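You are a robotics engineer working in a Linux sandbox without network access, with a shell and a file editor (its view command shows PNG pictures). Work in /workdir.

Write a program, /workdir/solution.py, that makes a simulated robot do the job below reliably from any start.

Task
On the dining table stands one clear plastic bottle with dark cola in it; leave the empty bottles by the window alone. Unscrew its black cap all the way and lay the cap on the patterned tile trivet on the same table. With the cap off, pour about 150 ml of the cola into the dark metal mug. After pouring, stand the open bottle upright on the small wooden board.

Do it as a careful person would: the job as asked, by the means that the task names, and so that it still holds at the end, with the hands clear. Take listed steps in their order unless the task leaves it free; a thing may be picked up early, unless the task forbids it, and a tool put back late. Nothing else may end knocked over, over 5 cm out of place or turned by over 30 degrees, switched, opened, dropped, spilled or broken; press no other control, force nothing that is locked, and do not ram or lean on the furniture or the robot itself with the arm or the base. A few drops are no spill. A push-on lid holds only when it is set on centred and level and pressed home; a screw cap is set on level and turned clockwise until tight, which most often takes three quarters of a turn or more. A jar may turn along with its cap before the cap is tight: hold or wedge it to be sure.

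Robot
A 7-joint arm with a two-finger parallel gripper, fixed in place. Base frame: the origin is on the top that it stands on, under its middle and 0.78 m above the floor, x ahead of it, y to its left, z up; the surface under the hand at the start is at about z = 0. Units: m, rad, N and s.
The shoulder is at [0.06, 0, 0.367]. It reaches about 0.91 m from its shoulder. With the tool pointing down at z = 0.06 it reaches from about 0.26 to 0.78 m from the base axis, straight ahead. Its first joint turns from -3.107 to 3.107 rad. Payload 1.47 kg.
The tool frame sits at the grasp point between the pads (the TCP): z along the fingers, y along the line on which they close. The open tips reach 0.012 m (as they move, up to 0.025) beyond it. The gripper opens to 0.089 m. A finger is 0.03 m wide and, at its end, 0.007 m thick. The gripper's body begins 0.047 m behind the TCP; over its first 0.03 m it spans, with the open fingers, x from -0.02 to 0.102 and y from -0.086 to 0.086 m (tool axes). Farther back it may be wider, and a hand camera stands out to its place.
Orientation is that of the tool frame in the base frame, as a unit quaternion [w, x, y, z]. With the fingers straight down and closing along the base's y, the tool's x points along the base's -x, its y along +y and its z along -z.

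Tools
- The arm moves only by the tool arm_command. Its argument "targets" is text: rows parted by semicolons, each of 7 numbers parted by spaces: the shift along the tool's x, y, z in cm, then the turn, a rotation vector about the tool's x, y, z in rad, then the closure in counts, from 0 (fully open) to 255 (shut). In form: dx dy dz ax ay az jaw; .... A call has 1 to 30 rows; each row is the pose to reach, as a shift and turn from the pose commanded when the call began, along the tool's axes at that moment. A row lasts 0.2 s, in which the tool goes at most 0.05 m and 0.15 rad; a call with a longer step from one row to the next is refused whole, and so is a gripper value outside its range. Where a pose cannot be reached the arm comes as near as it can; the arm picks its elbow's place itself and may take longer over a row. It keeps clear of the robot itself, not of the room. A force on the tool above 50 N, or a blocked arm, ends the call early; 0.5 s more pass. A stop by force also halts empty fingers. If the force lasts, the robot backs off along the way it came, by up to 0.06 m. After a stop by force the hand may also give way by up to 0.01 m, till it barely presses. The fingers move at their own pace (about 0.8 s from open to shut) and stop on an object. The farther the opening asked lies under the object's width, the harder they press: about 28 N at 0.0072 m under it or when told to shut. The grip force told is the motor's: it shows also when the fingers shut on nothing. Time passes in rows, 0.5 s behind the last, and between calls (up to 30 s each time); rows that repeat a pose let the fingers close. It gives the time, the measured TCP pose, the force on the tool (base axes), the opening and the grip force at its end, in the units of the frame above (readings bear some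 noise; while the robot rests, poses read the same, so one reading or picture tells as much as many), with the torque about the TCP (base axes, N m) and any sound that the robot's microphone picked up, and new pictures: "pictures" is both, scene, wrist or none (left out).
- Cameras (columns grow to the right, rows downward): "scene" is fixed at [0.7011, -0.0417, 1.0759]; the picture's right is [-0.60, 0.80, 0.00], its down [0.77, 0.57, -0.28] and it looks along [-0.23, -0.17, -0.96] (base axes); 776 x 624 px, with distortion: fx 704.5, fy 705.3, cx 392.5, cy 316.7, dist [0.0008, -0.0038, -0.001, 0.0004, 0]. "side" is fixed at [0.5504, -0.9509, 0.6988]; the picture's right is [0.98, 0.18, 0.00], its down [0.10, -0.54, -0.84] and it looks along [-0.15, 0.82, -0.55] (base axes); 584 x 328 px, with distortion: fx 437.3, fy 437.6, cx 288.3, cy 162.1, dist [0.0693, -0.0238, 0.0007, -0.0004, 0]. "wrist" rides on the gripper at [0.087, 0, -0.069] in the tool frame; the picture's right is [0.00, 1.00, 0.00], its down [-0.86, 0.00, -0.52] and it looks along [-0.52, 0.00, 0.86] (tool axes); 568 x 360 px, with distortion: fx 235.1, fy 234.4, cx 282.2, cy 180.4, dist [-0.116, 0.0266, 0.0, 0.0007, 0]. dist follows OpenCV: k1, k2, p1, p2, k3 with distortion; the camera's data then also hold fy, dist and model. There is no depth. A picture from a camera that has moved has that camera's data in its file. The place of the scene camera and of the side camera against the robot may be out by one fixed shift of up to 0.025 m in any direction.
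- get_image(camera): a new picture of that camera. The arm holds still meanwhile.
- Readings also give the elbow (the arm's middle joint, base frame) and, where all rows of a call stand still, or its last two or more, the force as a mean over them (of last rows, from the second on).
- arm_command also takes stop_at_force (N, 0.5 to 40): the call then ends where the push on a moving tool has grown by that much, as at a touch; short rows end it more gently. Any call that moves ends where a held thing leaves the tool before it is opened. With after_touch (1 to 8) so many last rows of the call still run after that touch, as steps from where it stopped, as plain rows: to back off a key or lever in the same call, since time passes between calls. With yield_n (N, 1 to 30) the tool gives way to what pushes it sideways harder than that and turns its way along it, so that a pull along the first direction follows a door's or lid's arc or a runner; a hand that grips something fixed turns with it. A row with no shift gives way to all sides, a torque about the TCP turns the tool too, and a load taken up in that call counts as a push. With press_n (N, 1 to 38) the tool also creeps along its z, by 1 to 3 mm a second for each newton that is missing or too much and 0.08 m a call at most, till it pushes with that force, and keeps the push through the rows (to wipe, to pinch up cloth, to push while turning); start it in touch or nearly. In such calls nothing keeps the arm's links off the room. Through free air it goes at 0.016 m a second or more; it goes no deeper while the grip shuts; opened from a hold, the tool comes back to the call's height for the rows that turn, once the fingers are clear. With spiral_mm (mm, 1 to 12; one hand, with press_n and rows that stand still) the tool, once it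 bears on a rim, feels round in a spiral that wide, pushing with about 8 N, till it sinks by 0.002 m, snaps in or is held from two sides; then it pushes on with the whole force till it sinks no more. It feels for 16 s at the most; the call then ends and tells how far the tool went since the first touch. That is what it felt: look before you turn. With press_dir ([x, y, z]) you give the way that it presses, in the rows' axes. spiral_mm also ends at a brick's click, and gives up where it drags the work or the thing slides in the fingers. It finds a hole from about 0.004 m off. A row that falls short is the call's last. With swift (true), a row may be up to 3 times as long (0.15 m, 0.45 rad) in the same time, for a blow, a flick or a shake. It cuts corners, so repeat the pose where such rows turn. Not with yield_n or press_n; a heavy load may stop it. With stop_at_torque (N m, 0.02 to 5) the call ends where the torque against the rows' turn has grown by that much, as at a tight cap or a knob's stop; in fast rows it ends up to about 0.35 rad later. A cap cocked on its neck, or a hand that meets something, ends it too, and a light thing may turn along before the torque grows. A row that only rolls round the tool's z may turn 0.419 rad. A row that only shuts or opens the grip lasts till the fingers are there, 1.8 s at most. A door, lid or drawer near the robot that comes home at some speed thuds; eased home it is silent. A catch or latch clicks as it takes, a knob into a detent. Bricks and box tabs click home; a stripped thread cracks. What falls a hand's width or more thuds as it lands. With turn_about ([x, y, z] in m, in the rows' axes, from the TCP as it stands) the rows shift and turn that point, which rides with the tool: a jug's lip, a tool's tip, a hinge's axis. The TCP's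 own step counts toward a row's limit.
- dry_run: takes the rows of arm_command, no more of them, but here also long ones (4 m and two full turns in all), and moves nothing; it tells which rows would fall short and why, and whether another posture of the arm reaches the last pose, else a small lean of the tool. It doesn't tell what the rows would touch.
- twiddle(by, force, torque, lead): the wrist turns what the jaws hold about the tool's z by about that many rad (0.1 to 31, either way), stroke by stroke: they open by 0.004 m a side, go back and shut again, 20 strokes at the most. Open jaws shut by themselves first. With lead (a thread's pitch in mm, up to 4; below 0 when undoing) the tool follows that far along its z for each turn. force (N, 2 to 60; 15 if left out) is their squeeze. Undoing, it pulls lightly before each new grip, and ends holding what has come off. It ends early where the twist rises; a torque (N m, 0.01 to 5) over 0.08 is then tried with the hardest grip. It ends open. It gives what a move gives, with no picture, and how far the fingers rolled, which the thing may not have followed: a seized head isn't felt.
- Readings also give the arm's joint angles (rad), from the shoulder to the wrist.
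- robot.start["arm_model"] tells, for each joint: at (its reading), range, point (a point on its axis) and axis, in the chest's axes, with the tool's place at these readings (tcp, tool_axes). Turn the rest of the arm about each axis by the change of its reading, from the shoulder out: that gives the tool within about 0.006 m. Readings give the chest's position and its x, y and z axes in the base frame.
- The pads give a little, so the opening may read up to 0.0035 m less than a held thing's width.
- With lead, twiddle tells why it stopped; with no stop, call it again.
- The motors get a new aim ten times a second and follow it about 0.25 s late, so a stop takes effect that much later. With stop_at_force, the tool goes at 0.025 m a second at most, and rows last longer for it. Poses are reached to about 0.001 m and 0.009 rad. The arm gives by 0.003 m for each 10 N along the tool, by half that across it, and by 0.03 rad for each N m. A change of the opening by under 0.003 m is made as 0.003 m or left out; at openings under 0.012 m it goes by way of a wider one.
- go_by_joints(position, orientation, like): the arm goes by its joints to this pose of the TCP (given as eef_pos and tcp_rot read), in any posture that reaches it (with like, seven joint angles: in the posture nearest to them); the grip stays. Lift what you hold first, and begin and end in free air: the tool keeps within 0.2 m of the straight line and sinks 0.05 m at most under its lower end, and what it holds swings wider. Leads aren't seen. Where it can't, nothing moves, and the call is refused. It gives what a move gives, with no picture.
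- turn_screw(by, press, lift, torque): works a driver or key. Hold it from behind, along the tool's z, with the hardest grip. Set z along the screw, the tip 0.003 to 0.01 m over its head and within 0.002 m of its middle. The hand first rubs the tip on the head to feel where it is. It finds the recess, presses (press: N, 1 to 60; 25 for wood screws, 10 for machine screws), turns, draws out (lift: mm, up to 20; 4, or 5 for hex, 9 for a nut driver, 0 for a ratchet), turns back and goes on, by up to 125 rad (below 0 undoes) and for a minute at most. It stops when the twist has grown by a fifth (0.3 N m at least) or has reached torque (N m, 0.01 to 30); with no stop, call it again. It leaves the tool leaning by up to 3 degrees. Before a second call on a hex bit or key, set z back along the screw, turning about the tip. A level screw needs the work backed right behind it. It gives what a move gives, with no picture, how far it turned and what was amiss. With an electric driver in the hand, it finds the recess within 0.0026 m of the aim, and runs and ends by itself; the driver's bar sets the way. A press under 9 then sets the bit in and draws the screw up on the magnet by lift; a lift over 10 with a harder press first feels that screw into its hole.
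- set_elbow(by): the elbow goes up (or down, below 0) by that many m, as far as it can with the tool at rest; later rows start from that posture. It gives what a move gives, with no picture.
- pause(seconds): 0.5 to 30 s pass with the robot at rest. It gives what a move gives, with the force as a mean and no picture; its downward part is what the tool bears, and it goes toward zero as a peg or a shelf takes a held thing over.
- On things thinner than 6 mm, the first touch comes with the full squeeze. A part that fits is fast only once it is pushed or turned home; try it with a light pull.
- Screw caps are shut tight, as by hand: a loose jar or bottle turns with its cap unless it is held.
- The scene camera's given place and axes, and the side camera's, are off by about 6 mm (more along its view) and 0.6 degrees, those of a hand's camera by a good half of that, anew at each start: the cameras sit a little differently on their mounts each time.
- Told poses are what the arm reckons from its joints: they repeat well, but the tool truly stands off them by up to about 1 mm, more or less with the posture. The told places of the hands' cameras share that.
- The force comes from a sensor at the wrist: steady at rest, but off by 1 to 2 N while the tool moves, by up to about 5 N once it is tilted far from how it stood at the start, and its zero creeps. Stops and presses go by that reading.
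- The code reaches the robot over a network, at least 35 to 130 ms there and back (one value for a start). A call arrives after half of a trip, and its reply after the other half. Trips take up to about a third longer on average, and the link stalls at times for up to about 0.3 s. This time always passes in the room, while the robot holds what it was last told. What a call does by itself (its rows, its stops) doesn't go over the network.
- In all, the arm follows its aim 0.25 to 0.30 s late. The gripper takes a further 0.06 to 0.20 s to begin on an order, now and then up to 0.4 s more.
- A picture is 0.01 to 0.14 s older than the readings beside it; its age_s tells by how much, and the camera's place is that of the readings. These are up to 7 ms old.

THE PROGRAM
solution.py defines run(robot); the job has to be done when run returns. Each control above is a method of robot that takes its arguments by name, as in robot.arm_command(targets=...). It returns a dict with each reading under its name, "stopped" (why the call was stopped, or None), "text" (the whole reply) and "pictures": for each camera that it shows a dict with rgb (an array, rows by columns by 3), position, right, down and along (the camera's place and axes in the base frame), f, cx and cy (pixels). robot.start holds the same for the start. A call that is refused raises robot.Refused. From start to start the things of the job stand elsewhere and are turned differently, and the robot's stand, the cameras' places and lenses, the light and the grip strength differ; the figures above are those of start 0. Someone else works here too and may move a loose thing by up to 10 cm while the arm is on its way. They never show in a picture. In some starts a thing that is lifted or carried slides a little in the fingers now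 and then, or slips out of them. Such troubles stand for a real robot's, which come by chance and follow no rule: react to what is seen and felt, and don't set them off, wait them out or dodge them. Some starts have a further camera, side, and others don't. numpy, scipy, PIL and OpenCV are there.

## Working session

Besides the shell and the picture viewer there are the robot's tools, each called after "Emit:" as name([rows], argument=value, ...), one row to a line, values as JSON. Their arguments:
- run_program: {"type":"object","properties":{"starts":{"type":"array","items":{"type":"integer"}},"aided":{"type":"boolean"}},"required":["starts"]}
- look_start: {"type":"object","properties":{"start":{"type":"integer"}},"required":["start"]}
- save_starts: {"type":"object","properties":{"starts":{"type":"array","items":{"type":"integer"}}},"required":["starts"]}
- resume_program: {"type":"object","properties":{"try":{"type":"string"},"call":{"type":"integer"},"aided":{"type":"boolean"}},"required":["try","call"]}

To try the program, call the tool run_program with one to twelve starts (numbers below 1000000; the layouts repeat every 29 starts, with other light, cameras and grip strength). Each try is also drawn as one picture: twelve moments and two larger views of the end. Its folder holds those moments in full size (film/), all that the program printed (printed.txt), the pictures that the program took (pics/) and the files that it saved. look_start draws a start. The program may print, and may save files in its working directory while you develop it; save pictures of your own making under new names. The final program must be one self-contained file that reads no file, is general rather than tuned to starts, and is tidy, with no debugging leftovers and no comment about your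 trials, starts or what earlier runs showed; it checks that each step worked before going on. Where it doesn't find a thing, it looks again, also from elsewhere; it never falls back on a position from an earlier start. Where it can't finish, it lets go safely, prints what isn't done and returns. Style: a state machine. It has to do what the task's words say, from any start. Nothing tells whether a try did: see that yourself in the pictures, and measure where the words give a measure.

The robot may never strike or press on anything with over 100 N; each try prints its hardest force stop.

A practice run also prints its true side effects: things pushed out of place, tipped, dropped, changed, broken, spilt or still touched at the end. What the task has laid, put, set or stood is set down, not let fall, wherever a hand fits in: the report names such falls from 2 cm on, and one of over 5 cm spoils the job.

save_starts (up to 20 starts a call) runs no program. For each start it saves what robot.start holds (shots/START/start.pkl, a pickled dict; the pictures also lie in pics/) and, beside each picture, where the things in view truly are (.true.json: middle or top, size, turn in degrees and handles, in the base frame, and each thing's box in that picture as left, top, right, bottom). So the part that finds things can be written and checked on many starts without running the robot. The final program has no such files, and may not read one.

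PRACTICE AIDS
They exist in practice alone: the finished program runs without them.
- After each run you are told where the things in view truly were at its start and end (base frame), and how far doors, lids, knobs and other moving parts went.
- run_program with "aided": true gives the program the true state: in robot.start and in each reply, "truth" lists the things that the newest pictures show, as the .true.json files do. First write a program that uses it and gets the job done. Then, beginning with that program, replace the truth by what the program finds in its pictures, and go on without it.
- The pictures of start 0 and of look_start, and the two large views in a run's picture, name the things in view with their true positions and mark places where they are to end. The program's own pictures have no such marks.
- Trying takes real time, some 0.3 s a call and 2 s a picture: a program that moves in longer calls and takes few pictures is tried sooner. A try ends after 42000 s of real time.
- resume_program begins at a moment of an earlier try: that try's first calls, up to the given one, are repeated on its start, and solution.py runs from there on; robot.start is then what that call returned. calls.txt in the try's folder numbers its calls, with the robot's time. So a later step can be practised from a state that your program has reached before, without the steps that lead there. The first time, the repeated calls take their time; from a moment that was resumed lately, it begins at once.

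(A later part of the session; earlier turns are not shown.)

Emit:
run_program(starts=[29,32,34,36,37,38,39,40,41,42,53,55])

```text
start 29: the program ran to its end; ended at 201 s after 147 calls; force stops 0; side effects: none; picture: runs/013_start29/film.png
truly, at the start (base frame, m): soda bottle middle [0.58, -0.45, 0.129], turned 0.0 degrees; middle pewter measure middle [0.642, -0.183, 0.075], turned -31.0 degrees; small board middle [0.6, -0.01, 0.006], turned 0.0 degrees; lid middle [0.58, -0.45, 0.245], turned 0.0 degrees; tile trivet middle [0.28, -0.23, 0.008], turned 22.0 degrees
truly, at the end (base frame, m): soda bottle middle [0.598, -0.009, 0.136], turned 51.0 degrees; middle pewter measure middle [0.642, -0.183, 0.075], turned -31.0 degrees; small board middle [0.6, -0.01, 0.006], turned 0.0 degrees
, 0.21] w 0.0792 28.3 q [-0.57  0.56  0.25  2.39  2.3   1.13  0.07] stopped in row 3: the force on the tool changed by as much as was asked; the commanded pose now lies on the row's line, as far along as the tool got 
 187.2 s  back_off
   . 188.4 move<grip<back_off<back_off [ 0.5919 -0.0117  0.1468] F [-0.35 -1.68 -1.45] M [0.09, -0.09, 0.2] w 0.0889 0.1 q [-0.57  0.56  0.25  2.39  2.3   1.13  0.07]  
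   . 190.3 move<back_off<back_off [ 0.5124 -0.051   0.1651] F [-0.1 -1.5 -0.3] M [0.08, -0.05, 0.2] w 0.0889 0.1 q [-0.7   0.4   0.16  2.61  2.11  1.24  0.09]  
      LEVELPIC mount [ 0.0029 -0.0019  0.    ] spot [ 0.5942 -0.0095  0.    ] weight 8.790000000000001
   . 193.5 move<rise<rise<back_off [ 0.512  -0.0496  0.4192] F [-0.3 -1.7 -0.7] M [0.1, -0.12, 0.22] w 0.0889 0.0 q [-0.66 -0.48  0.2   2.67  1.86  0.99  0.96]  
 193.5 s  survey
   . 196.4 swing<hover<survey [0.4165 0.0533 0.4996] F [-0.5 -0.2 -0.1] M [0.04, -0.09, 0.0] w 0.0889 0.0 q [ 0.15 -0.36  0.    1.91  0.    1.6   2.74]  
   . 198.8 swing<hover<survey [ 0.3848 -0.156   0.5004] F [-0.3 -0.5  0.1] M [0.07, -0.05, 0.0] w 0.0889 0.0 q [-0.46 -0.36  0.01  1.91  0.    1.6   2.74]  
   . 200.5 swing<hover<survey [ 0.2392 -0.3124  0.5   ] F [-0.5 -0.6 -0.1] M [0.08, -0.07, 0.01] w 0.0889 0.1 q [-1.03 -0.37 -0.01  1.91 -0.    1.6   2.74]  
      find bottle 3 reach 0.14 [ 0.5946 -0.0085  0.    ] 0.50 d=0.001 
      find mug 3 reach 0.14 [ 0.6291 -0.1769  0.    ] 0.76 d=0.001 
      find board 3 reach 0.14 [ 0.5952 -0.0097  0.0087] 0.74 d=0.001 
      find trivet 3 reach 0.14 [ 0.2762 -0.2306  0.4451] 0.88 d=0.000 
      find cap 3 reach 0.14 [ 0.2848 -0.2506  0.    ] 0.65 d=0.000 
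      find mug 1 reach 0.03 [ 0.6298 -0.1804  0.    ] 0.80 d=0.004 
      find mug 1 reach 0.07 [ 0.6308 -0.1769  0.    ] 0.80 d=0.002 
      find mug 1 reach 0.03 [ 0.6288 -0.1764  0.    ] 0.80 d=0.001 
      find mug 1 reach 0.07 [ 0.6308 -0.1769  0.    ] 0.80 d=0.002 
      find mug 1 reach 0.03 [ 0.6308 -0.1727  0.    ] 0.78 d=0.005 
      find mug 1 reach 0.07 [ 0.6308 -0.1769  0.    ] 0.80 d=0.002 
      find board 1 reach 0.03 [ 0.5982 -0.0121  0.    ] 0.83 d=0.004 
      find board 1 reach 0.07 [ 0.596  -0.0077  0.0262] 0.84 d=0.002 
      find board 1 reach 0.03 [ 0.5934 -0.0079  0.0349] 0.77 d=0.003 
      find board 1 reach 0.07 [ 0.6032 -0.0065  0.    ] 0.82 d=0.009 
      find board 1 reach 0.03 [ 0.5886 -0.0073  0.0349] 0.71 d=0.007 
      find board 1 reach 0.07 [ 0.5972 -0.0089  0.0349] 0.85 d=0.002 
Done.

start 32: the program ran to its end; ended at 78 s after 49 calls; force stops 0; side effects: soda bottle/cap is still touched; picture: runs/013_start32/film.png
truly, at the start (base frame, m): soda bottle middle [0.658, 0.163, 0.129], turned 45.0 degrees; middle pewter measure middle [0.417, 0.306, 0.075], turned -39.0 degrees; small board middle [0.361, 0.488, 0.006], turned 45.0 degrees; lid middle [0.658, 0.163, 0.245], turned 45.0 degrees; tile trivet middle [0.29, 0.106, 0.008], turned 67.0 degrees
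truly, at the end (base frame, m): soda bottle middle [0.657, 0.162, 0.129], turned 49.0 degrees; middle pewter measure middle [0.417, 0.306, 0.075], turned -39.0 degrees; small board middle [0.361, 0.488, 0.006], turned 45.0 degrees; lid middle [0.658, 0.164, 0.291], turned 136.0 degrees; rubber drip mat middle [0.658, 0.162, 0.003], turned 45.0 degrees
22  1.14  1.91]  
  57.2 s  unscrew_cap
   . 58.0 move<unscrew_cap [0.6582 0.162  0.2573] F [ 1.2 -0.7  2.5] M [-0.37, -0.4, 0.03] w 0.0372 27.9 q [ 0.53  0.6  -0.36  1.45  0.22  1.14  1.91]  
   . 59.7 roll<unscrew_cap [0.6574 0.1627 0.2587] F [-1.2 -1.1  5. ] M [-0.1, -0.08, -0.02] w 0.0372 27.9 q [ 0.3   0.57 -0.04  1.45  0.03  1.13  0.23]  
   . 60.5 move<unscrew_cap [0.6584 0.1631 0.2586] F [-1.5 -1.3  5.4] M [-0.11, -0.01, -0.01] w 0.0372 28.1 q [ 0.3   0.58 -0.04  1.44  0.03  1.14  0.23]  
   . 62.1 roll<unscrew_cap [0.6583 0.1612 0.2597] F [-1.  -2.2  4.3] M [-0.24, -0.07, -0.04] w 0.0372 28.2 q [ 0.06  0.59  0.27  1.44 -0.17  1.14 -1.46]  
   . 63.8 move<grip<unscrew_cap [0.6579 0.161  0.2595] F [-0.31 -0.24 -0.11] M [0.01, -0.03, 0.0] w 0.0545 0.1 q [ 0.06  0.59  0.27  1.44 -0.17  1.14 -1.46]  
   . 65.4 roll<unscrew_cap [0.6572 0.1638 0.2567] F [-0.2  0.3 -0.1] M [-0.02, -0.02, 0.01] w 0.0545 0.1 q [ 0.31  0.58 -0.06  1.44  0.05  1.13  0.42]  
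   . 67.0 roll<unscrew_cap [0.6577 0.1632 0.2565] F [ 0.1  0.6 -0.4] M [-0.07, 0.03, 0.0] w 0.0545 0.0 q [ 0.56  0.61 -0.4   1.44  0.25  1.15  2.3 ]  
   . 68.6 move<grip<unscrew_cap [0.6578 0.1634 0.2565] F [ 0.35 -0.3  -0.03] M [0.01, -0.04, 0.0] w 0.0372 27.5 q [ 0.56  0.61 -0.4   1.44  0.25  1.15  2.3 ]  
   . 69.4 move<unscrew_cap [0.6576 0.1627 0.2566] F [-0.2  0.3  0.6] M [-0.03, 0.24, -0.02] w 0.0372 27.7 q [ 0.56  0.61 -0.4   1.44  0.25  1.15  2.3 ]  
   . 71.1 roll<unscrew_cap [0.658  0.1624 0.2573] F [-2.  -0.3  4.9] M [-0.05, 0.06, -0.01] w 0.0372 27.9 q [ 0.32  0.57 -0.08  1.46  0.05  1.12  0.61]  
   . 71.9 move<unscrew_cap [0.658  0.1622 0.2573] F [-1.7 -0.4  3.5] M [-0.01, 0.05, 0.0] w 0.0372 27.5 q [ 0.32  0.57 -0.08  1.46  0.05  1.12  0.61]  
   . 73.6 roll<unscrew_cap [0.659  0.1616 0.2572] F [-0.9 -1.4  3.4] M [-0.01, -0.05, 0.0] w 0.0372 27.5 q [ 0.09  0.58  0.24  1.46 -0.14  1.11 -1.08]  
   . 74.8 move<unscrew_cap [0.6585 0.1625 0.2657] F [-0.7 -0.9 -0.2] M [0.01, -0.03, 0.0] w 0.0372 27.5 q [ 0.09  0.57  0.24  1.44 -0.14  1.14 -1.08]  
   . 76.5 weigh<unscrew_cap [0.6585 0.1625 0.2656] F [-0.75 -0.8  -0.09] M [0.0, -0.01, 0.0] w 0.0372 27.8 q [ 0.09  0.57  0.24  1.44 -0.14  1.14 -1.08]  
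  76.5 s  lay_cap
   . 77.9 move<rise<lay_cap [0.6584 0.1628 0.3006] F [-0.2 -0.1 -0.3] M [0.02, -0.03, 0.01] w 0.0372 27.8 q [ 0.09  0.55  0.24  1.38 -0.13  1.22 -1.08]  
Giving up: cannot reach the trivet
Not done: lay the cap on the trivet, pour 150 ml into the mug, stand the bottle on the board

start 34: the program ran to its end; ended at 309 s after 235 calls; force stops 0; side effects: none; picture: runs/013_start34/film.png
truly, at the start (base frame, m): soda bottle middle [0.728, 0.092, 0.129], turned 45.0 degrees; middle pewter measure middle [0.3, 0.274, 0.075], turned 72.0 degrees; small board middle [0.431, 0.417, 0.006], turned 45.0 degrees; lid middle [0.728, 0.092, 0.245], turned 45.0 degrees
truly, at the end (base frame, m): soda bottle middle [0.422, 0.416, 0.136], turned 143.0 degrees; middle pewter measure middle [0.3, 0.274, 0.075], turned 72.0 degrees; small board middle [0.431, 0.417, 0.006], turned 45.0 degrees
ove<touch_down<set_down<stand_bottle [0.4285 0.4095 0.1732] F [-0.5 -0.4 -3. ] M [-0.1, 0.03, -0.14] w 0.0768 27.4 q [0.21 0.88 0.26 1.67 1.09 1.42 0.65] stopped in row 3: the force on the tool changed by as much as was asked; the commanded pose now lies on the row's line, as far along as the tool got 
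 296.1 s  back_off
   . 297.3 move<grip<back_off<back_off [0.4286 0.4095 0.1733] F [-0.4  -0.59 -0.7 ] M [-0.03, 0.04, -0.22] w 0.0887 0.1 q [0.21 0.88 0.26 1.67 1.09 1.42 0.65]  
   . 299.3 move<back_off<back_off [0.4835 0.3409 0.1911] F [-0.2 -0.7  0.6] M [-0.07, 0.01, -0.16] w 0.0887 0.0 q [0.1  0.91 0.2  1.53 0.99 1.59 0.7 ]  
      LEVELPIC mount [-0.0019  0.0019 -0.    ] spot [0.426  0.4132 0.    ] weight 7.27
   . 301.6 move<rise<rise<back_off [0.4835 0.3398 0.4208] F [-0.4 -0.7  0.3] M [-0.02, 0.05, -0.2] w 0.0887 0.1 q [0.03 0.53 0.26 1.52 1.07 1.78 1.04]  
 301.6 s  survey
   . 304.3 swing<hover<survey [0.2843 0.2817 0.5007] F [0.  0.3 0.6] M [-0.04, 0.0, -0.01] w 0.0887 0.1 q [ 0.88 -0.36  0.02  1.9   0.    1.6   2.73]  
   . 306.9 swing<hover<survey [0.4039 0.1071 0.4999] F [ 0.2 -0.1  0.4] M [0.03, 0.04, -0.02] w 0.0887 0.0 q [ 0.26 -0.36  0.03  1.9   0.01  1.6   2.73]  
   . 308.7 swing<hover<survey [ 0.4035 -0.1063  0.4998] F [-0.1  0.1  0.2] M [-0.02, -0.01, -0.01] w 0.0887 0.0 q [-0.31 -0.37  0.01  1.91  0.    1.6   2.74]  
      find bottle 3 reach 0.14 [0.4168 0.4142 0.    ] 0.45 d=0.009 
      find mug 3 reach 0.14 [0.2934 0.2564 0.    ] 0.73 d=0.001 
      find board 3 reach 0.14 [0.4252 0.4118 0.7941] 0.75 d=0.002 
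      find trivet 3 reach 0.14 [0.3558 0.0318 0.0873] 0.93 d=0.000 
      find cap 3 reach 0.14 [0.3747 0.0238 0.    ] 0.65 d=0.000 
      find mug 1 reach 0.03 [0.2961 0.2549 0.    ] 0.92 d=0.003 
      find mug 1 reach 0.07 [0.3636 0.2487 0.    ] 0.04 d=0.071 MISS
      find mug 1 reach 0.03 [0.2889 0.2584 0.    ] 0.81 d=0.005 
      find mug 1 reach 0.07 [0.2821 0.2497 0.    ] 0.89 d=0.013 
      find mug 1 reach 0.03 [0.2874 0.2632 0.    ] 0.82 d=0.009 
      find mug 1 reach 0.07 [0.2819 0.2497 0.    ] 0.88 d=0.013 
      find board 1 reach 0.03 [0.4306 0.4112 0.7941] 0.86 d=0.005 
      find board 1 reach 0.07 [0.3834 0.3574 2.5307] 0.11 d=0.069 MISS
      find board 1 reach 0.03 [0.4252 0.4118 0.7418] 0.75 d=0.000 
      find board 1 reach 0.07 [0.4206 0.4042 0.7592] 0.88 d=0.009 
      find board 1 reach 0.03 [0.4216 0.4124 0.7592] 0.71 d=0.004 
      find board 1 reach 0.07 [0.4194 0.4048 0.7418] 0.88 d=0.009 
Done.

start 36: the program ran to its end; ended at 82 s after 49 calls; force stops 0; side effects: soda bottle/cap is still touched; picture: runs/013_start36/film.png
truly, at the start (base frame, m): soda bottle middle [0.658, 0.163, 0.129], turned 45.0 degrees; middle pewter measure middle [0.394, 0.304, 0.075], turned 145.0 degrees; small board middle [0.361, 0.488, 0.006], turned 45.0 degrees; lid middle [0.658, 0.163, 0.245], turned 45.0 degrees
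truly, at the end (base frame, m): soda bottle middle [0.658, 0.162, 0.129], turned 53.0 degrees; middle pewter measure middle [0.394, 0.304, 0.075], turned 145.0 degrees; small board middle [0.361, 0.488, 0.006], turned 45.0 degrees; lid middle [0.658, 0.164, 0.291], turned 136.0 degrees; rubber drip mat middle [0.658, 0.162, 0.003], turned 45.0 degrees
35  1.45  0.21  1.14  1.92]  
  60.3 s  unscrew_cap
   . 61.1 move<unscrew_cap [0.6579 0.1619 0.2577] F [0.4 0.8 3.3] M [-0.08, -0.17, 0.02] w 0.0372 27.8 q [ 0.52  0.6  -0.35  1.45  0.21  1.14  1.92]  
   . 62.9 roll<unscrew_cap [0.6576 0.1609 0.2584] F [-0.6 -0.2  3.9] M [0.02, -0.16, -0.04] w 0.0372 27.3 q [ 0.28  0.56 -0.03  1.46  0.02  1.11  0.23]  
   . 63.7 move<unscrew_cap [0.6577 0.1612 0.2585] F [-0.4 -1.1  4.2] M [-0.13, -0.13, -0.02] w 0.0372 27.6 q [ 0.28  0.56 -0.03  1.46  0.01  1.12  0.23]  
   . 65.5 roll<unscrew_cap [0.6587 0.1609 0.26  ] F [ 0.5 -0.5  2.5] M [0.06, -0.35, -0.03] w 0.0372 27.8 q [ 0.04  0.59  0.29  1.45 -0.17  1.13 -1.46]  
   . 66.7 move<grip<unscrew_cap [0.6568 0.1615 0.2567] F [ 0.14 -0.29  0.59] M [0.02, 0.05, 0.0] w 0.0545 0.0 q [ 0.05  0.59  0.29  1.45 -0.18  1.14 -1.46]  
   . 68.4 roll<unscrew_cap [0.6573 0.1618 0.2567] F [-0.2  0.  -0.1] M [0.01, -0.03, 0.0] w 0.0545 0.2 q [ 0.3   0.58 -0.05  1.44  0.04  1.13  0.42]  
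   . 70.1 roll<unscrew_cap [0.6576 0.1613 0.2568] F [0.3 0.  0.3] M [0.0, 0.05, 0.0] w 0.0545 0.0 q [ 0.55  0.61 -0.39  1.44  0.24  1.15  2.3 ]  
   . 71.3 move<grip<unscrew_cap [0.6578 0.1614 0.2568] F [ 0.99 -0.42  0.14] M [-0.01, 0.02, 0.01] w 0.0372 27.9 q [ 0.55  0.61 -0.39  1.44  0.24  1.15  2.3 ]  
   . 73.0 move<unscrew_cap [0.6574 0.1621 0.2569] F [-0.1 -0.9  0.7] M [0.06, 0.28, 0.02] w 0.0372 27.4 q [ 0.55  0.61 -0.39  1.44  0.24  1.15  2.3 ]  
   . 74.7 roll<unscrew_cap [0.6576 0.162  0.2572] F [-1.5 -0.8  4.1] M [-0.09, 0.1, -0.01] w 0.0372 28.1 q [ 0.32  0.56 -0.07  1.47  0.04  1.11  0.61]  
   . 75.6 move<unscrew_cap [0.6578 0.1622 0.2573] F [-1.1 -1.1  3.7] M [-0.07, 0.09, -0.01] w 0.0372 27.6 q [ 0.32  0.57 -0.07  1.46  0.04  1.11  0.61]  
   . 77.3 roll<unscrew_cap [0.6587 0.1617 0.2571] F [-0.7 -1.3  2.4] M [-0.03, -0.02, 0.0] w 0.0372 27.8 q [ 0.08  0.59  0.24  1.45 -0.15  1.13 -1.08]  
   . 78.6 move<unscrew_cap [0.6584 0.1621 0.2651] F [-0.3 -0.8 -0.1] M [-0.01, 0.03, 0.0] w 0.0372 28.2 q [ 0.08  0.58  0.24  1.44 -0.14  1.15 -1.08]  
   . 80.2 weigh<unscrew_cap [0.6586 0.1621 0.265 ] F [-0.43 -0.76 -0.03] M [-0.02, 0.01, 0.0] w 0.0372 27.5 q [ 0.08  0.58  0.24  1.44 -0.14  1.15 -1.08]  
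  80.2 s  lay_cap
   . 81.7 move<rise<lay_cap [0.6578 0.1624 0.3003] F [ 0.2 -0.5 -0.1] M [0.08, 0.04, 0.0] w 0.0372 28.1 q [ 0.08  0.55  0.25  1.38 -0.14  1.23 -1.08]  
Giving up: cannot reach the trivet
Not done: lay the cap on the trivet, pour 150 ml into the mug, stand the bottle on the board

start 37: the program ran to its end; ended at 268 s after 192 calls; force stops 0; side effects: none; picture: runs/013_start37/film.png
truly, at the start (base frame, m): soda bottle middle [0.693, 0.127, 0.129], turned 45.0 degrees; middle pewter measure middle [0.531, 0.367, 0.075], turned -180.0 degrees; small board middle [0.396, 0.452, 0.006], turned 45.0 degrees; lid middle [0.693, 0.127, 0.245], turned 45.0 degrees
truly, at the end (base frame, m): soda bottle middle [0.394, 0.452, 0.136], turned 101.0 degrees; middle pewter measure middle [0.531, 0.367, 0.075], turned -180.0 degrees; small board middle [0.396, 0.452, 0.006], turned 45.0 degrees
_bottle [0.3879 0.4504 0.1466] F [-0.2 -1.3 -4. ] M [0.05, 0.02, 0.17] w 0.0791 28.0 q [ 0.95  0.65  0.32  2.24 -2.16  1.35 -0.34] stopped in row 3: the force on the tool changed by as much as was asked; the commanded pose now lies on the row's line, as far along as the tool got 
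 252.0 s  back_off
   . 253.1 move<grip<back_off<back_off [0.388  0.4505 0.1466] F [-0.5  -1.37 -1.45] M [0.04, -0.08, 0.14] w 0.0889 0.0 q [ 0.96  0.65  0.32  2.24 -2.16  1.36 -0.34]  
   . 255.1 move<back_off<back_off [0.3039 0.426  0.1653] F [-0.6 -1.3 -0.1] M [0.03, -0.04, 0.15] w 0.0889 0.1 q [ 1.05  0.54  0.43  2.4  -1.97  1.47 -0.31]  
      LEVELPIC mount [ 0.0011 -0.0005 -0.    ] spot [0.391  0.4516 0.    ] weight 8.290000000000001
   . 257.7 move<rise<rise<back_off [0.3048 0.4256 0.4198] F [-0.6 -1.1 -0.3] M [0.04, -0.07, 0.14] w 0.0889 0.0 q [ 0.95 -0.24  0.46  2.45 -1.6   1.02 -0.93]  
 257.7 s  survey
   . 262.6 swing<hover<survey [0.2047 0.3295 0.5   ] F [-0.1 -0.4 -0.2] M [0.06, -0.02, -0.01] w 0.0889 0.1 q [ 1.08 -0.37  0.06  1.91  0.02  1.6   2.72]  
   . 264.7 swing<hover<survey [0.3659 0.1904 0.4999] F [-0.1 -0.7 -0.3] M [0.08, -0.02, 0.0] w 0.0889 0.1 q [ 0.52 -0.37  0.03  1.91  0.01  1.6   2.73]  
   . 267.4 swing<hover<survey [ 0.4199 -0.0145  0.5003] F [ 0.1 -0.5 -0.3] M [0.06, 0.02, 0.0] w 0.0889 0.1 q [-0.04 -0.36 -0.    1.9   0.    1.6   2.74]  
      find bottle 3 reach 0.14 [0.3902 0.4538 0.    ] 0.54 d=0.002 
      find mug 3 reach 0.14 [0.5435 0.3703 0.    ] 0.77 d=0.001 
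      find board 3 reach 0.14 [0.392  0.452  0.7941] 0.75 d=0.001 
      find trivet 3 reach 0.14 [0.3238 0.0702 0.0698] 0.79 d=0.000 
      find cap 3 reach 0.14 [0.3487 0.0696 0.    ] 0.64 d=0.000 
      find mug 1 reach 0.03 [0.5453 0.369  0.    ] 0.78 d=0.002 
      find mug 1 reach 0.07 [0.5445 0.3423 0.    ] 0.86 d=0.028 
      find mug 1 reach 0.03 [0.5448 0.3703 0.    ] 0.79 d=0.001 
      find mug 1 reach 0.07 [0.5445 0.3423 0.    ] 0.87 d=0.028 
      find mug 1 reach 0.03 [0.5413 0.3698 0.    ] 0.79 d=0.002 
      find mug 1 reach 0.07 [0.5445 0.3423 0.    ] 0.87 d=0.028 
      find board 1 reach 0.03 [0.3932 0.4532 0.8029] 0.82 d=0.002 
      find board 1 reach 0.07 [0.3916 0.4228 0.829 ] 0.84 d=0.029 
      find board 1 reach 0.03 [0.3884 0.4496 0.8727] 0.71 d=0.004 
      find board 1 reach 0.07 [0.3916 0.4234 0.829 ] 0.85 d=0.029 
      find board 1 reach 0.03 [0.3896 0.4484 0.7767] 0.73 d=0.004 
      find board 1 reach 0.07 [0.3934 0.4234 0.8116] 0.84 d=0.029 
Done.

start 38: the program ran to its end; ended at 232 s after 159 calls; force stops 0; side effects: none; picture: runs/013_start38/film.png
truly, at the start (base frame, m): soda bottle middle [0.728, 0.092, 0.129], turned 45.0 degrees; middle pewter measure middle [0.292, 0.264, 0.075], turned 24.0 degrees; small board middle [0.431, 0.417, 0.006], turned 45.0 degrees
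truly, at the end (base frame, m): soda bottle middle [0.427, 0.413, 0.136], turned 129.0 degrees; middle pewter measure middle [0.292, 0.264, 0.075], turned 24.0 degrees; small board middle [0.431, 0.417, 0.006], turned 45.0 degrees
 . 217.7 move<touch_down<set_down<stand_bottle [0.4312 0.4065 0.146 ] F [-0.6 -0.6 -4.8] M [0.16, 0.01, -0.08] w 0.0771 27.1 q [0.18 0.81 0.27 1.9  1.35 1.23 0.49] stopped in row 3: the force on the tool changed by as much as was asked; the commanded pose now lies on the row's line, as far along as the tool got 
 217.7 s  back_off
   . 219.0 move<grip<back_off<back_off [0.4313 0.4065 0.1461] F [-0.37 -0.65 -1.7 ] M [0.12, 0.03, -0.04] w 0.089 0.1 q [0.18 0.81 0.27 1.9  1.34 1.23 0.49]  
   . 221.0 move<back_off<back_off [0.4655 0.3253 0.1647] F [-0.5 -0.7 -1. ] M [0.15, 0.04, -0.11] w 0.089 0.0 q [0.05 0.77 0.19 1.89 1.22 1.37 0.52]  
      LEVELPIC mount [-0.0006  0.0006  0.    ] spot [0.4288 0.411  0.    ] weight 7.66
   . 223.7 move<rise<rise<back_off [0.4656 0.3253 0.42  ] F [ 0.1 -0.7 -0.9] M [0.15, 0.06, -0.03] w 0.089 0.0 q [-0.01  0.24  0.23  1.92  1.24  1.58  0.97]  
 223.7 s  survey
   . 226.5 swing<hover<survey [0.2491 0.306  0.5003] F [ 0.1  0.1 -0.1] M [-0.02, 0.03, 0.0] w 0.089 0.0 q [ 0.95 -0.37  0.05  1.91  0.02  1.6   2.72]  
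   . 229.2 swing<hover<survey [0.3888 0.1466 0.4998] F [ 0.2  0.2 -0.2] M [-0.04, 0.03, 0.01] w 0.089 0.0 q [ 0.38 -0.37  0.03  1.91  0.01  1.6   2.73]  
   . 231.9 swing<hover<survey [ 0.4145 -0.0637  0.5003] F [ 0.1 -0.3 -0.2] M [0.04, 0.02, 0.01] w 0.089 0.0 q [-0.2  -0.37  0.01  1.91  0.    1.6   2.74]  
      find bottle 3 reach 0.14 [0.4264 0.4102 0.    ] 0.50 d=0.003 
      find mug 3 reach 0.14 [0.2761 0.2562 0.    ] 0.81 d=0.000 
      find board 3 reach 0.14 [0.4292 0.4102 0.7767] 0.76 d=0.001 
      find trivet 3 reach 0.14 [0.3585 0.0327 0.1745] 0.87 d=0.000 
      find cap 3 reach 0.14 [0.3799 0.0276 0.    ] 0.63 d=0.002 
      find mug 1 reach 0.03 [0.2786 0.2527 0.    ] 0.93 d=0.004 
      find mug 1 reach 0.07 [0.2656 0.2452 0.    ] 0.80 d=0.015 
      find mug 1 reach 0.03 [0.2751 0.257  0.    ] 0.81 d=0.001 
      find mug 1 reach 0.07 [0.2659 0.2452 0.    ] 0.80 d=0.015 
      find mug 1 reach 0.03 [0.2746 0.259  0.    ] 0.84 d=0.003 
      find mug 1 reach 0.07 [0.2661 0.2452 0.    ] 0.80 d=0.015 
      find board 1 reach 0.03 [0.4316 0.4108 0.7854] 0.86 d=0.002 
      find board 1 reach 0.07 [0.4204 0.405  0.7941] 0.85 d=0.010 
      find board 1 reach 0.03 [0.428  0.4108 0.7941] 0.78 d=0.001 
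      find board 1 reach 0.07 [0.4216 0.4062 0.7941] 0.85 d=0.009 
      find board 1 reach 0.03 [0.425  0.409  0.7854] 0.68 d=0.004 
      find board 1 reach 0.07 [0.4222 0.4068 0.7679] 0.85 d=0.008 
Done.

start 39: the program ran to its end; ended at 278 s after 204 calls; force stops 0; side effects: none; picture: runs/013_start39/film.png
truly, at the start (base frame, m): soda bottle middle [0.693, 0.127, 0.129], turned 45.0 degrees; middle pewter measure middle [0.613, 0.376, 0.075], turned -65.0 degrees; small board middle [0.396, 0.452, 0.006], turned 45.0 degrees; lid middle [0.693, 0.127, 0.245], turned 45.0 degrees
truly, at the end (base frame, m): soda bottle middle [0.392, 0.451, 0.136], turned 66.0 degrees; middle pewter measure middle [0.613, 0.376, 0.075], turned -65.0 degrees; small board middle [0.396, 0.452, 0.006], turned 45.0 degrees
<set_down<stand_bottle [0.3895 0.4502 0.1472] F [ 1.2  0.9 -3.6] M [0.03, 0.04, -0.04] w 0.078 27.1 q [ 0.96  0.64  0.31  2.24 -2.15  1.34 -0.34] stopped in row 3: the force on the tool changed by as much as was asked; the commanded pose now lies on the row's line, as far along as the tool got 
 262.9 s  back_off
   . 264.1 move<grip<back_off<back_off [0.3895 0.4503 0.1472] F [ 0.9   0.54 -0.91] M [0.01, 0.07, 0.01] w 0.0888 0.0 q [ 0.96  0.64  0.31  2.24 -2.15  1.34 -0.34]  
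   . 266.1 move<back_off<back_off [0.305  0.4262 0.1655] F [ 0.8  0.  -0.4] M [0.02, 0.0, 0.04] w 0.0888 0.1 q [ 1.06  0.53  0.42  2.4  -1.96  1.45 -0.31]  
      LEVELPIC mount [ 0.0024 -0.0043  0.    ] spot [0.3934 0.4521 0.    ] weight 7.41
   . 268.6 move<rise<rise<back_off [0.3036 0.4264 0.4199] F [ 0.8  0.6 -0.5] M [0.02, -0.02, -0.03] w 0.0888 0.1 q [ 0.96 -0.24  0.45  2.44 -1.59  1.03 -0.94]  
 268.6 s  survey
   . 273.5 swing<hover<survey [0.2722 0.2908 0.4998] F [ 0.7  0.5 -0.3] M [-0.07, 0.11, -0.01] w 0.0888 0.1 q [ 0.87 -0.37  0.05  1.91  0.02  1.6   2.72]  
   . 275.9 swing<hover<survey [0.3991 0.1218 0.5   ] F [0.4 0.1 0.1] M [-0.01, 0.06, -0.01] w 0.0888 0.0 q [ 0.35 -0.37 -0.    1.91  0.    1.6   2.74]  
   . 277.6 swing<hover<survey [ 0.4072 -0.0921  0.4997] F [ 0.1  0.5 -0.3] M [-0.09, 0.03, 0.0] w 0.0888 0.0 q [-0.27 -0.37  0.01  1.91  0.    1.6   2.74]  
      find bottle 3 reach 0.14 [0.392  0.4503 0.    ] 0.54 d=0.002 
      find mug 3 reach 0.14 [0.6058 0.3889 0.    ] 0.71 d=0.002 
      find board 3 reach 0.14 [0.3932 0.4507 0.7854] 0.76 d=0.001 
      find trivet 3 reach 0.14 [0.322  0.0713 0.0873] 0.93 d=0.000 
      find cap 3 reach 0.14 [0.3428 0.0707 0.    ] 0.64 d=0.001 
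      find mug 1 reach 0.03 [0.6076 0.3854 0.    ] 0.78 d=0.004 
      find mug 1 reach 0.07 [0.6231 0.3769 0.    ] 0.91 d=0.021 
      find mug 1 reach 0.03 [0.6061 0.3896 0.    ] 0.78 d=0.001 
      find mug 1 reach 0.07 [0.6233 0.3766 0.    ] 0.91 d=0.021 
      find mug 1 reach 0.03 [0.6048 0.3924 0.    ] 0.67 d=0.004 
      find mug 1 reach 0.07 [0.6231 0.3766 0.    ] 0.91 d=0.021 
      find board 1 reach 0.03 [0.3944 0.4477 0.7767] 0.85 d=0.003 
      find board 1 reach 0.07 [0.409  0.4353 0.8029] 0.85 d=0.022 
      find board 1 reach 0.03 [0.3932 0.4513 0.7767] 0.77 d=0.001 
      find board 1 reach 0.07 [0.409  0.4347 0.8116] 0.84 d=0.022 
      find board 1 reach 0.03 [0.395  0.4537 0.733 ] 0.71 d=0.003 
      find board 1 reach 0.07 [0.409  0.4353 0.8029] 0.85 d=0.022 
Done.

start 40: the program ran to its end; ended at 309 s after 231 calls; force stops 0; side effects: none; picture: runs/013_start40/film.png
truly, at the start (base frame, m): soda bottle middle [0.693, 0.057, 0.129], turned 45.0 degrees; middle pewter measure middle [0.549, 0.283, 0.075], turned 104.0 degrees; small board middle [0.396, 0.382, 0.006], turned 45.0 degrees; lid middle [0.693, 0.057, 0.245], turned 45.0 degrees
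truly, at the end (base frame, m): soda bottle middle [0.386, 0.385, 0.136], turned 100.0 degrees; middle pewter measure middle [0.549, 0.283, 0.075], turned 104.0 degrees; small board middle [0.396, 0.382, 0.006], turned 45.0 degrees
 296.1 move<touch_down<set_down<stand_bottle [0.3861 0.3821 0.1494] F [ 0.4 -0.1 -4.6] M [0.08, -0.01, 0.04] w 0.0776 25.8 q [0.16 0.56 0.31 2.39 1.97 1.12 0.13] stopped in row 3: the force on the tool changed by as much as was asked; the commanded pose now lies on the row's line, as far along as the tool got 
 296.1 s  back_off
   . 297.3 move<grip<back_off<back_off [0.3861 0.3821 0.1495] F [ 0.03 -0.03 -1.39] M [0.06, 0.02, 0.01] w 0.0888 0.0 q [0.16 0.56 0.31 2.39 1.97 1.12 0.13]  
   . 299.1 move<back_off<back_off [0.3819 0.2938 0.1678] F [-0.1 -0.3 -0.2] M [0.02, 0.03, 0.0] w 0.0888 0.2 q [0.02 0.42 0.21 2.53 1.76 1.24 0.18]  
      LEVELPIC mount [0.0006 0.0029 0.    ] spot [0.3853 0.3856 0.    ] weight 8.78
   . 301.6 move<rise<rise<back_off [0.382  0.2937 0.4204] F [ 0.   0.2 -0.1] M [0.0, 0.02, 0.01] w 0.0888 0.0 q [ 0.02 -0.39  0.2   2.6   1.6   1.3   0.96]  
 301.6 s  survey
   . 304.4 swing<hover<survey [0.3364 0.2303 0.4998] F [-0.3  0.1 -0.1] M [-0.03, -0.02, 0.0] w 0.0888 0.1 q [ 0.65 -0.37  0.04  1.91  0.02  1.6   2.72]  
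   . 306.3 swing<hover<survey [0.4186 0.0344 0.5007] F [-0.2  0.  -0.1] M [-0.01, -0.01, 0.0] w 0.0888 0.2 q [ 0.07 -0.37  0.02  1.91  0.01  1.6   2.74]  
   . 308.8 swing<hover<survey [ 0.3755 -0.1731  0.5   ] F [0.5 0.  0.1] M [-0.01, 0.08, 0.0] w 0.0888 0.0 q [-0.51 -0.36  0.01  1.91  0.    1.6   2.74]  
      find bottle 3 reach 0.14 [0.3879 0.3852 0.    ] 0.63 d=0.003 
      find mug 3 reach 0.14 [0.5538 0.2682 0.    ] 0.78 d=0.000 
      find board 3 reach 0.14 [0.397  0.3748 0.7679] 0.74 d=0.001 
      find trivet 3 reach 0.14 [ 0.3273 -0.003   0.1047] 0.92 d=0.000 
      find cap 3 reach 0.14 [ 0.3613 -0.0024  0.    ] 0.65 d=0.001 
      find mug 1 reach 0.03 [0.5548 0.2682 0.    ] 0.79 d=0.001 
      find mug 1 reach 0.07 [0.5791 0.2662 0.    ] 0.86 d=0.025 
      find mug 1 reach 0.03 [0.5546 0.2689 0.    ] 0.78 d=0.001 
      find mug 1 reach 0.07 [0.5788 0.2659 0.    ] 0.87 d=0.025 
      find mug 1 reach 0.03 [0.5501 0.2662 0.    ] 0.79 d=0.004 
      find mug 1 reach 0.07 [0.5791 0.2662 0.    ] 0.86 d=0.025 
      find board 1 reach 0.03 [0.3964 0.3778 0.7854] 0.84 d=0.003 
      find board 1 reach 0.07 [0.4206 0.3804 0.7767] 0.83 d=0.024 
      find board 1 reach 0.03 [0.3952 0.3724 0.829 ] 0.71 d=0.003 
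      find board 1 reach 0.07 [0.4212 0.381  0.7941] 0.83 d=0.025 
      find board 1 reach 0.03 [0.3958 0.3718 0.7679] 0.74 d=0.003 
      find board 1 reach 0.07 [0.4218 0.3822 0.7679] 0.83 d=0.026 
Done.

start 41: the program ran to its end; ended at 87 s after 53 calls; force stops 0; side effects: soda bottle/cap is still touched; picture: runs/013_start41/film.png
truly, at the start (base frame, m): soda bottle middle [0.658, 0.163, 0.129], turned 45.0 degrees; middle pewter measure middle [0.541, 0.43, 0.075], turned -24.0 degrees; small board middle [0.361, 0.488, 0.006], turned 45.0 degrees; lid middle [0.658, 0.163, 0.245], turned 45.0 degrees
truly, at the end (base frame, m): soda bottle middle [0.654, 0.161, 0.129], turned 73.0 degrees; middle pewter measure middle [0.541, 0.43, 0.075], turned -24.0 degrees; small board middle [0.361, 0.488, 0.006], turned 45.0 degrees; lid middle [0.656, 0.164, 0.291], turned 136.0 degrees; rubber drip mat middle [0.658, 0.162, 0.003], turned 45.0 degrees
0.6  -0.35  1.45  0.22  1.13  1.92]  
  64.9 s  unscrew_cap
   . 65.7 move<unscrew_cap [0.6573 0.1619 0.2569] F [3.5 0.2 2.6] M [-0.34, -0.56, 0.07] w 0.0372 28.1 q [ 0.53  0.59 -0.35  1.46  0.22  1.13  1.92]  
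   . 67.4 roll<unscrew_cap [0.6558 0.1622 0.258 ] F [ 0.2 -0.5  4.2] M [-0.2, -0.23, -0.02] w 0.0372 27.7 q [ 0.29  0.57 -0.03  1.45  0.03  1.13  0.24]  
   . 68.2 move<unscrew_cap [0.6558 0.1628 0.2579] F [-1.4 -0.5  5. ] M [-0.12, 0.08, 0.0] w 0.0372 27.5 q [ 0.29  0.57 -0.03  1.46  0.03  1.13  0.23]  
   . 70.0 roll<unscrew_cap [0.6552 0.1629 0.2593] F [-1.9 -0.4  3.7] M [-0.31, 0.09, -0.03] w 0.0372 28.0 q [ 0.06  0.58  0.28  1.45 -0.17  1.14 -1.45]  
   . 72.4 move<grip<unscrew_cap [0.6554 0.1625 0.2584] F [0.02 0.23 0.23] M [-0.02, 0.05, 0.01] w 0.0544 0.1 q [ 0.05  0.58  0.28  1.46 -0.17  1.13 -1.45]  
   . 74.1 roll<unscrew_cap [0.6565 0.1616 0.2566] F [ 0.3 -0.1  0.3] M [0.01, 0.05, 0.0] w 0.0544 0.2 q [ 0.3   0.57 -0.06  1.45  0.04  1.13  0.43]  
   . 75.7 roll<unscrew_cap [0.6559 0.1621 0.2564] F [0.2 0.  0. ] M [0.02, 0.04, 0.01] w 0.0544 0.2 q [ 0.55  0.6  -0.39  1.45  0.25  1.14  2.31]  
   . 77.4 move<grip<unscrew_cap [0.6563 0.1629 0.2569] F [-0.49  0.64  0.46] M [0.01, 0.06, 0.02] w 0.0372 27.5 q [ 0.55  0.61 -0.39  1.45  0.25  1.15  2.31]  
   . 78.2 move<unscrew_cap [0.6562 0.162  0.2572] F [-1.5  1.7  0.8] M [0.19, 0.16, 0.02] w 0.0372 27.2 q [ 0.55  0.6  -0.39  1.45  0.25  1.14  2.3 ]  
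   . 79.9 roll<unscrew_cap [0.6571 0.1611 0.258 ] F [-1.2  0.4  4.2] M [-0.04, 0.13, 0.0] w 0.0372 27.6 q [ 0.32  0.56 -0.08  1.46  0.04  1.12  0.62]  
   . 80.7 move<unscrew_cap [0.6567 0.1621 0.2581] F [-1.4  0.   4.2] M [-0.07, 0.12, 0.01] w 0.0372 27.2 q [ 0.32  0.57 -0.07  1.46  0.05  1.12  0.61]  
   . 82.3 roll<unscrew_cap [0.6571 0.1619 0.258 ] F [-1.  -0.6  2.6] M [-0.04, 0.1, 0.01] w 0.0372 27.4 q [ 0.09  0.58  0.24  1.46 -0.14  1.12 -1.07]  
   . 83.6 move<unscrew_cap [0.6567 0.1623 0.2662] F [-0.5 -0.4 -0.4] M [-0.04, 0.04, 0.0] w 0.0372 28.0 q [ 0.09  0.57  0.24  1.45 -0.14  1.14 -1.07]  
   . 85.1 weigh<unscrew_cap [0.6568 0.1624 0.2663] F [-0.52 -0.52 -0.33] M [-0.02, 0.05, 0.0] w 0.0372 27.8 q [ 0.09  0.57  0.24  1.45 -0.14  1.14 -1.07]  
  85.1 s  lay_cap
   . 86.5 move<rise<lay_cap [0.6563 0.1627 0.3011] F [0.2 0.3 0. ] M [-0.02, 0.02, 0.01] w 0.0372 26.8 q [ 0.09  0.54  0.24  1.39 -0.13  1.22 -1.07]  
Giving up: cannot reach the trivet
Not done: lay the cap on the trivet, pour 150 ml into the mug, stand the bottle on the board

start 42: the program ran to its end; ended at 70 s after 43 calls; force stops 0; side effects: soda bottle/cap is still touched; picture: runs/013_start42/film.png
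truly, at the start (base frame, m): soda bottle middle [0.658, 0.163, 0.129], turned 45.0 degrees; middle pewter measure middle [0.245, 0.356, 0.075], turned -144.0 degrees; small board middle [0.361, 0.488, 0.006], turned 45.0 degrees; tile trivet middle [0.29, 0.106, 0.008], turned 67.0 degrees; lid middle [0.658, 0.163, 0.245], turned 45.0 degrees
truly, at the end (base frame, m): soda bottle middle [0.653, 0.163, 0.129], turned 56.0 degrees; middle pewter measure middle [0.245, 0.356, 0.075], turned -144.0 degrees; small board middle [0.361, 0.488, 0.006], turned 45.0 degrees; lid middle [0.657, 0.163, 0.289], turned 136.0 degrees; rubber drip mat middle [0.658, 0.163, 0.003], turned 45.0 degrees
1.14  1.92]  
  49.4 s  unscrew_cap
   . 50.2 move<unscrew_cap [0.6558 0.1626 0.2572] F [ 0.3 -1.1  3. ] M [-0.29, -0.48, -0.03] w 0.0372 28.1 q [ 0.52  0.59 -0.34  1.46  0.2   1.13  1.92]  
   . 52.0 roll<unscrew_cap [0.6557 0.1637 0.2583] F [-0.3  0.4  4.9] M [-0.12, -0.1, -0.05] w 0.0372 27.8 q [ 0.28  0.57 -0.01  1.46  0.02  1.13  0.23]  
   . 52.8 move<unscrew_cap [0.6565 0.1633 0.2583] F [-1.1  0.4  5.2] M [-0.09, -0.01, -0.02] w 0.0372 27.6 q [ 0.27  0.57 -0.01  1.45  0.02  1.13  0.22]  
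   . 54.5 roll<unscrew_cap [0.6553 0.1632 0.2598] F [-1.3  0.3  3.8] M [-0.06, 0.06, -0.04] w 0.0372 27.9 q [ 0.04  0.58  0.3   1.45 -0.18  1.14 -1.46]  
   . 56.1 move<grip<unscrew_cap [0.6549 0.1637 0.2597] F [-0.21 -0.02  0.11] M [0.02, 0.04, -0.02] w 0.0544 0.1 q [ 0.04  0.58  0.3   1.45 -0.18  1.14 -1.46]  
   . 57.7 roll<unscrew_cap [0.6562 0.1621 0.2576] F [ 0.2 -0.1  0.3] M [0.01, 0.03, -0.01] w 0.0544 0.1 q [ 0.29  0.57 -0.04  1.45  0.03  1.13  0.42]  
   . 59.3 roll<unscrew_cap [0.6558 0.1624 0.2576] F [-0.1 -0.1 -0.1] M [0.01, 0.0, -0.01] w 0.0544 0.0 q [ 0.55  0.6  -0.38  1.45  0.24  1.14  2.3 ]  
   . 61.0 move<grip<unscrew_cap [0.6554 0.1621 0.2574] F [-0.51  0.19  0.17] M [-0.06, -0.08, -0.02] w 0.0372 27.3 q [ 0.55  0.6  -0.38  1.46  0.23  1.14  2.3 ]  
   . 61.8 move<unscrew_cap [0.6559 0.1623 0.2575] F [-1.7 -0.1  0.9] M [-0.06, 0.24, -0.02] w 0.0372 27.2 q [ 0.55  0.6  -0.38  1.45  0.23  1.14  2.3 ]  
   . 63.5 roll<unscrew_cap [0.6572 0.1625 0.2583] F [-1.2  0.4  3.4] M [0.05, 0.08, -0.02] w 0.0372 27.2 q [ 0.31  0.57 -0.06  1.46  0.04  1.12  0.61]  
   . 64.3 move<unscrew_cap [0.6562 0.1628 0.258 ] F [-1.3 -0.1  3.1] M [0.07, 0.07, -0.01] w 0.0372 27.4 q [ 0.31  0.56 -0.06  1.46  0.04  1.12  0.61]  
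   . 65.9 roll<unscrew_cap [0.6563 0.1626 0.2583] F [-1.5  0.   2.9] M [0.04, 0.05, -0.02] w 0.0372 27.3 q [ 0.07  0.57  0.25  1.47 -0.15  1.11 -1.08]  
   . 67.1 move<unscrew_cap [0.6563 0.1626 0.2675] F [-1.   0.   0.1] M [0.0, 0.01, -0.02] w 0.0372 27.1 q [ 0.08  0.56  0.25  1.45 -0.15  1.14 -1.08]  
   . 68.7 weigh<unscrew_cap [0.6564 0.1625 0.2672] F [-0.93 -0.05  0.07] M [0.0, 0.01, -0.01] w 0.0372 27.5 q [ 0.08  0.56  0.25  1.45 -0.15  1.14 -1.08]  
  68.7 s  lay_cap
   . 70.2 move<rise<lay_cap [0.6568 0.1633 0.2997] F [ 0.  -0.1 -0.2] M [0.01, 0.0, -0.02] w 0.0372 27.3 q [ 0.08  0.55  0.26  1.4  -0.14  1.22 -1.08]  
Giving up: cannot reach the trivet
Not done: lay the cap on the trivet, pour 150 ml into the mug, stand the bottle on the board

start 53: the program ran to its end; ended at 199 s after 144 calls; force stops 0; side effects: none; picture: runs/013_start53/film.png
truly, at the start (base frame, m): soda bottle middle [0.693, 0.127, 0.129], turned 45.0 degrees; middle pewter measure middle [0.474, 0.31, 0.075], turned -157.0 degrees; small board middle [0.396, 0.452, 0.006], turned 45.0 degrees; lid middle [0.693, 0.127, 0.245], turned 45.0 degrees; tile trivet middle [0.325, 0.071, 0.008], turned 67.0 degrees
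truly, at the end (base frame, m): soda bottle middle [0.391, 0.461, 0.136], turned 78.0 degrees; middle pewter measure middle [0.474, 0.31, 0.075], turned -157.0 degrees; small board middle [0.396, 0.452, 0.006], turned 45.0 degrees
et_down<stand_bottle [0.3863 0.4548 0.1474] F [-3.8 -3.3 -2.3] M [0.0, -0.05, -0.37] w 0.0767 27.9 q [ 0.4   0.59  0.41  2.4   2.83  1.11 -0.16] stopped in row 3: the force on the tool changed by as much as was asked; the commanded pose now lies on the row's line, as far along as the tool got 
 185.1 s  back_off
   . 186.7 move<grip<back_off<back_off [0.3863 0.4549 0.1474] F [-4.26 -3.58  0.04] M [0.0, -0.08, -0.34] w 0.0889 0.1 q [ 0.4   0.59  0.41  2.4   2.83  1.11 -0.16]  
   . 188.4 move<back_off<back_off [0.3456 0.3771 0.1658] F [-4.6 -3.5  0.9] M [0.01, -0.09, -0.36] w 0.0889 0.0 q [ 0.31  0.38  0.41  2.71  2.77  1.23 -0.12]  
      LEVELPIC mount [ 0.0014  0.0006 -0.    ] spot [0.387  0.4589 0.    ] weight 8.86
   . 191.7 move<rise<rise<back_off [0.346  0.3776 0.4196] F [-4.4 -3.7  1.1] M [-0.02, -0.07, -0.33] w 0.0889 0.2 q [ 0.47 -0.53  0.41  2.64  2.5   0.51  0.72]  
 191.7 s  survey
   . 195.3 swing<hover<survey [0.2214 0.322  0.4994] F [0.2 0.1 0.1] M [0.0, 0.03, 0.0] w 0.0889 0.0 q [ 1.03 -0.37  0.05  1.91  0.02  1.6   2.72]  
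   . 197.0 swing<hover<survey [0.3747 0.1736 0.4992] F [-0.1  0.3  0.3] M [-0.04, -0.01, 0.01] w 0.0889 0.1 q [ 0.5  -0.37  0.    1.92  0.    1.6   2.74]  
   . 198.7 swing<hover<survey [ 0.4181 -0.0346  0.4991] F [-0.1  0.3  0.1] M [-0.03, 0.0, 0.02] w 0.0889 0.0 q [-0.09 -0.37 -0.01  1.91  0.    1.6   2.74]  
      find bottle 3 reach 0.14 [0.3952 0.4643 0.    ] 0.49 d=0.010 
      find mug 3 reach 0.14 [0.4929 0.3137 0.    ] 0.78 d=0.000 
      find board 3 reach 0.14 [0.3975 0.4476 0.7941] 0.67 d=0.001 
      find trivet 3 reach 0.14 [0.3237 0.067  0.0698] 0.81 d=0.003 
      find cap 3 reach 0.14 [0.3511 0.066  0.    ] 0.64 d=0.001 
      find mug 1 reach 0.03 [0.4969 0.3112 0.    ] 0.85 d=0.005 
      find mug 1 reach 0.07 [0.4621 0.3302 0.    ] 0.82 d=0.035 
      find mug 1 reach 0.03 [0.4929 0.3145 0.    ] 0.85 d=0.001 
      find mug 1 reach 0.07 [0.4621 0.3302 0.    ] 0.82 d=0.035 
      find mug 1 reach 0.03 [0.4899 0.316  0.    ] 0.76 d=0.004 
      find mug 1 reach 0.07 [0.4621 0.3302 0.    ] 0.83 d=0.035 
      find board 1 reach 0.03 [0.4029 0.4482 0.7767] 0.72 d=0.005 
      find board 1 reach 0.07 [0.3689 0.4694 0.7767] 0.82 d=0.036 
      find board 1 reach 0.03 [0.4005 0.4464 0.7505] 0.71 d=0.003 
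      find board 1 reach 0.07 [0.3671 0.4682 0.7854] 0.82 d=0.037 
      find board 1 reach 0.03 [0.3933 0.4458 0.8203] 0.69 d=0.005 
      find board 1 reach 0.07 [0.3683 0.4682 0.7767] 0.82 d=0.036 
Done.

start 55: the program ran to its end; ended at 75 s after 45 calls; force stops 0; side effects: soda bottle/cap is still touched; picture: runs/013_start55/film.png
truly, at the start (base frame, m): soda bottle middle [0.658, 0.163, 0.129], turned 45.0 degrees; middle pewter measure middle [0.519, 0.373, 0.075], turned -137.0 degrees; small board middle [0.361, 0.488, 0.006], turned 45.0 degrees; lid middle [0.658, 0.163, 0.245], turned 45.0 degrees
truly, at the end (base frame, m): soda bottle middle [0.659, 0.16, 0.129], turned 86.0 degrees; middle pewter measure middle [0.519, 0.373, 0.075], turned -137.0 degrees; small board middle [0.361, 0.488, 0.006], turned 45.0 degrees; lid middle [0.657, 0.165, 0.292], turned 136.0 degrees; rubber drip mat middle [0.658, 0.163, 0.003], turned 45.0 degrees
.21  1.13  1.92]  
  53.4 s  unscrew_cap
   . 54.2 move<unscrew_cap [0.6575 0.1628 0.2566] F [1.4 0.2 3.7] M [-0.42, -0.37, 0.04] w 0.0372 27.2 q [ 0.52  0.59 -0.34  1.46  0.2   1.13  1.92]  
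   . 55.8 roll<unscrew_cap [0.6563 0.1626 0.2572] F [-0.9 -0.6  3.8] M [-0.42, -0.2, -0.04] w 0.0372 27.5 q [ 0.28  0.57 -0.02  1.45  0.02  1.13  0.24]  
   . 56.6 move<unscrew_cap [0.6564 0.1626 0.2571] F [-2.  -1.   4.3] M [-0.35, 0.08, -0.04] w 0.0372 27.5 q [ 0.28  0.57 -0.02  1.45  0.01  1.13  0.24]  
   . 58.2 roll<unscrew_cap [0.6563 0.1631 0.2583] F [-1.1 -1.3  4. ] M [-0.27, -0.19, -0.04] w 0.0372 27.4 q [ 0.04  0.58  0.3   1.46 -0.18  1.13 -1.45]  
   . 59.8 move<grip<unscrew_cap [0.6563 0.1633 0.2582] F [-0.15  0.05 -0.26] M [-0.03, 0.01, 0.0] w 0.0543 0.0 q [ 0.04  0.58  0.3   1.46 -0.18  1.12 -1.46]  
   . 61.3 roll<unscrew_cap [0.6561 0.1641 0.2562] F [0.3 0.3 0.3] M [-0.04, 0.04, 0.01] w 0.0543 0.1 q [ 0.3   0.57 -0.04  1.46  0.04  1.12  0.43]  
   . 62.9 roll<unscrew_cap [0.6554 0.1645 0.2556] F [ 0.   0.1 -0.5] M [-0.01, 0.0, 0.0] w 0.0543 0.0 q [ 0.55  0.6  -0.38  1.45  0.25  1.14  2.31]  
   . 64.6 move<grip<unscrew_cap [0.656  0.1634 0.2554] F [ 0.49  0.06 -0.24] M [-0.06, -0.04, 0.0] w 0.0372 27.3 q [ 0.54  0.6  -0.38  1.45  0.25  1.14  2.3 ]  
   . 66.1 move<unscrew_cap [0.657  0.1635 0.2559] F [-1.9  1.3  0.1] M [0.37, 0.24, 0.03] w 0.0372 26.9 q [ 0.55  0.61 -0.38  1.45  0.24  1.14  2.3 ]  
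   . 67.7 roll<unscrew_cap [0.658  0.1623 0.2565] F [-1.7  0.1  4.2] M [-0.17, 0.04, -0.02] w 0.0372 27.1 q [ 0.32  0.57 -0.06  1.46  0.03  1.11  0.63]  
   . 68.5 move<unscrew_cap [0.6576 0.1619 0.2565] F [-1.6 -0.7  4.1] M [-0.09, 0.08, -0.02] w 0.0372 26.7 q [ 0.31  0.57 -0.06  1.46  0.04  1.11  0.62]  
   . 70.1 roll<unscrew_cap [0.6578 0.1621 0.2567] F [-0.2 -1.   3.1] M [-0.15, -0.09, -0.01] w 0.0372 27.2 q [ 0.08  0.58  0.25  1.46 -0.15  1.12 -1.07]  
   . 72.0 move<unscrew_cap [0.6565 0.1638 0.2649] F [ 0.7 -0.8 -0.1] M [-0.03, 0.01, 0.0] w 0.0372 26.9 q [ 0.08  0.57  0.25  1.45 -0.15  1.14 -1.07]  
   . 73.5 weigh<unscrew_cap [0.6562 0.1641 0.2649] F [ 0.45 -0.7  -0.18] M [-0.03, -0.02, 0.0] w 0.0372 27.1 q [ 0.08  0.57  0.25  1.45 -0.14  1.14 -1.07]  
  73.5 s  lay_cap
   . 75.1 move<rise<lay_cap [0.6563 0.1642 0.3002] F [-0.2  0.4  0. ] M [-0.08, -0.02, -0.01] w 0.0372 27.6 q [ 0.08  0.55  0.26  1.39 -0.14  1.23 -1.08]  
Giving up: cannot reach the trivet
Not done: lay the cap on the trivet, pour 150 ml into the mug, stand the bottle on the board
```

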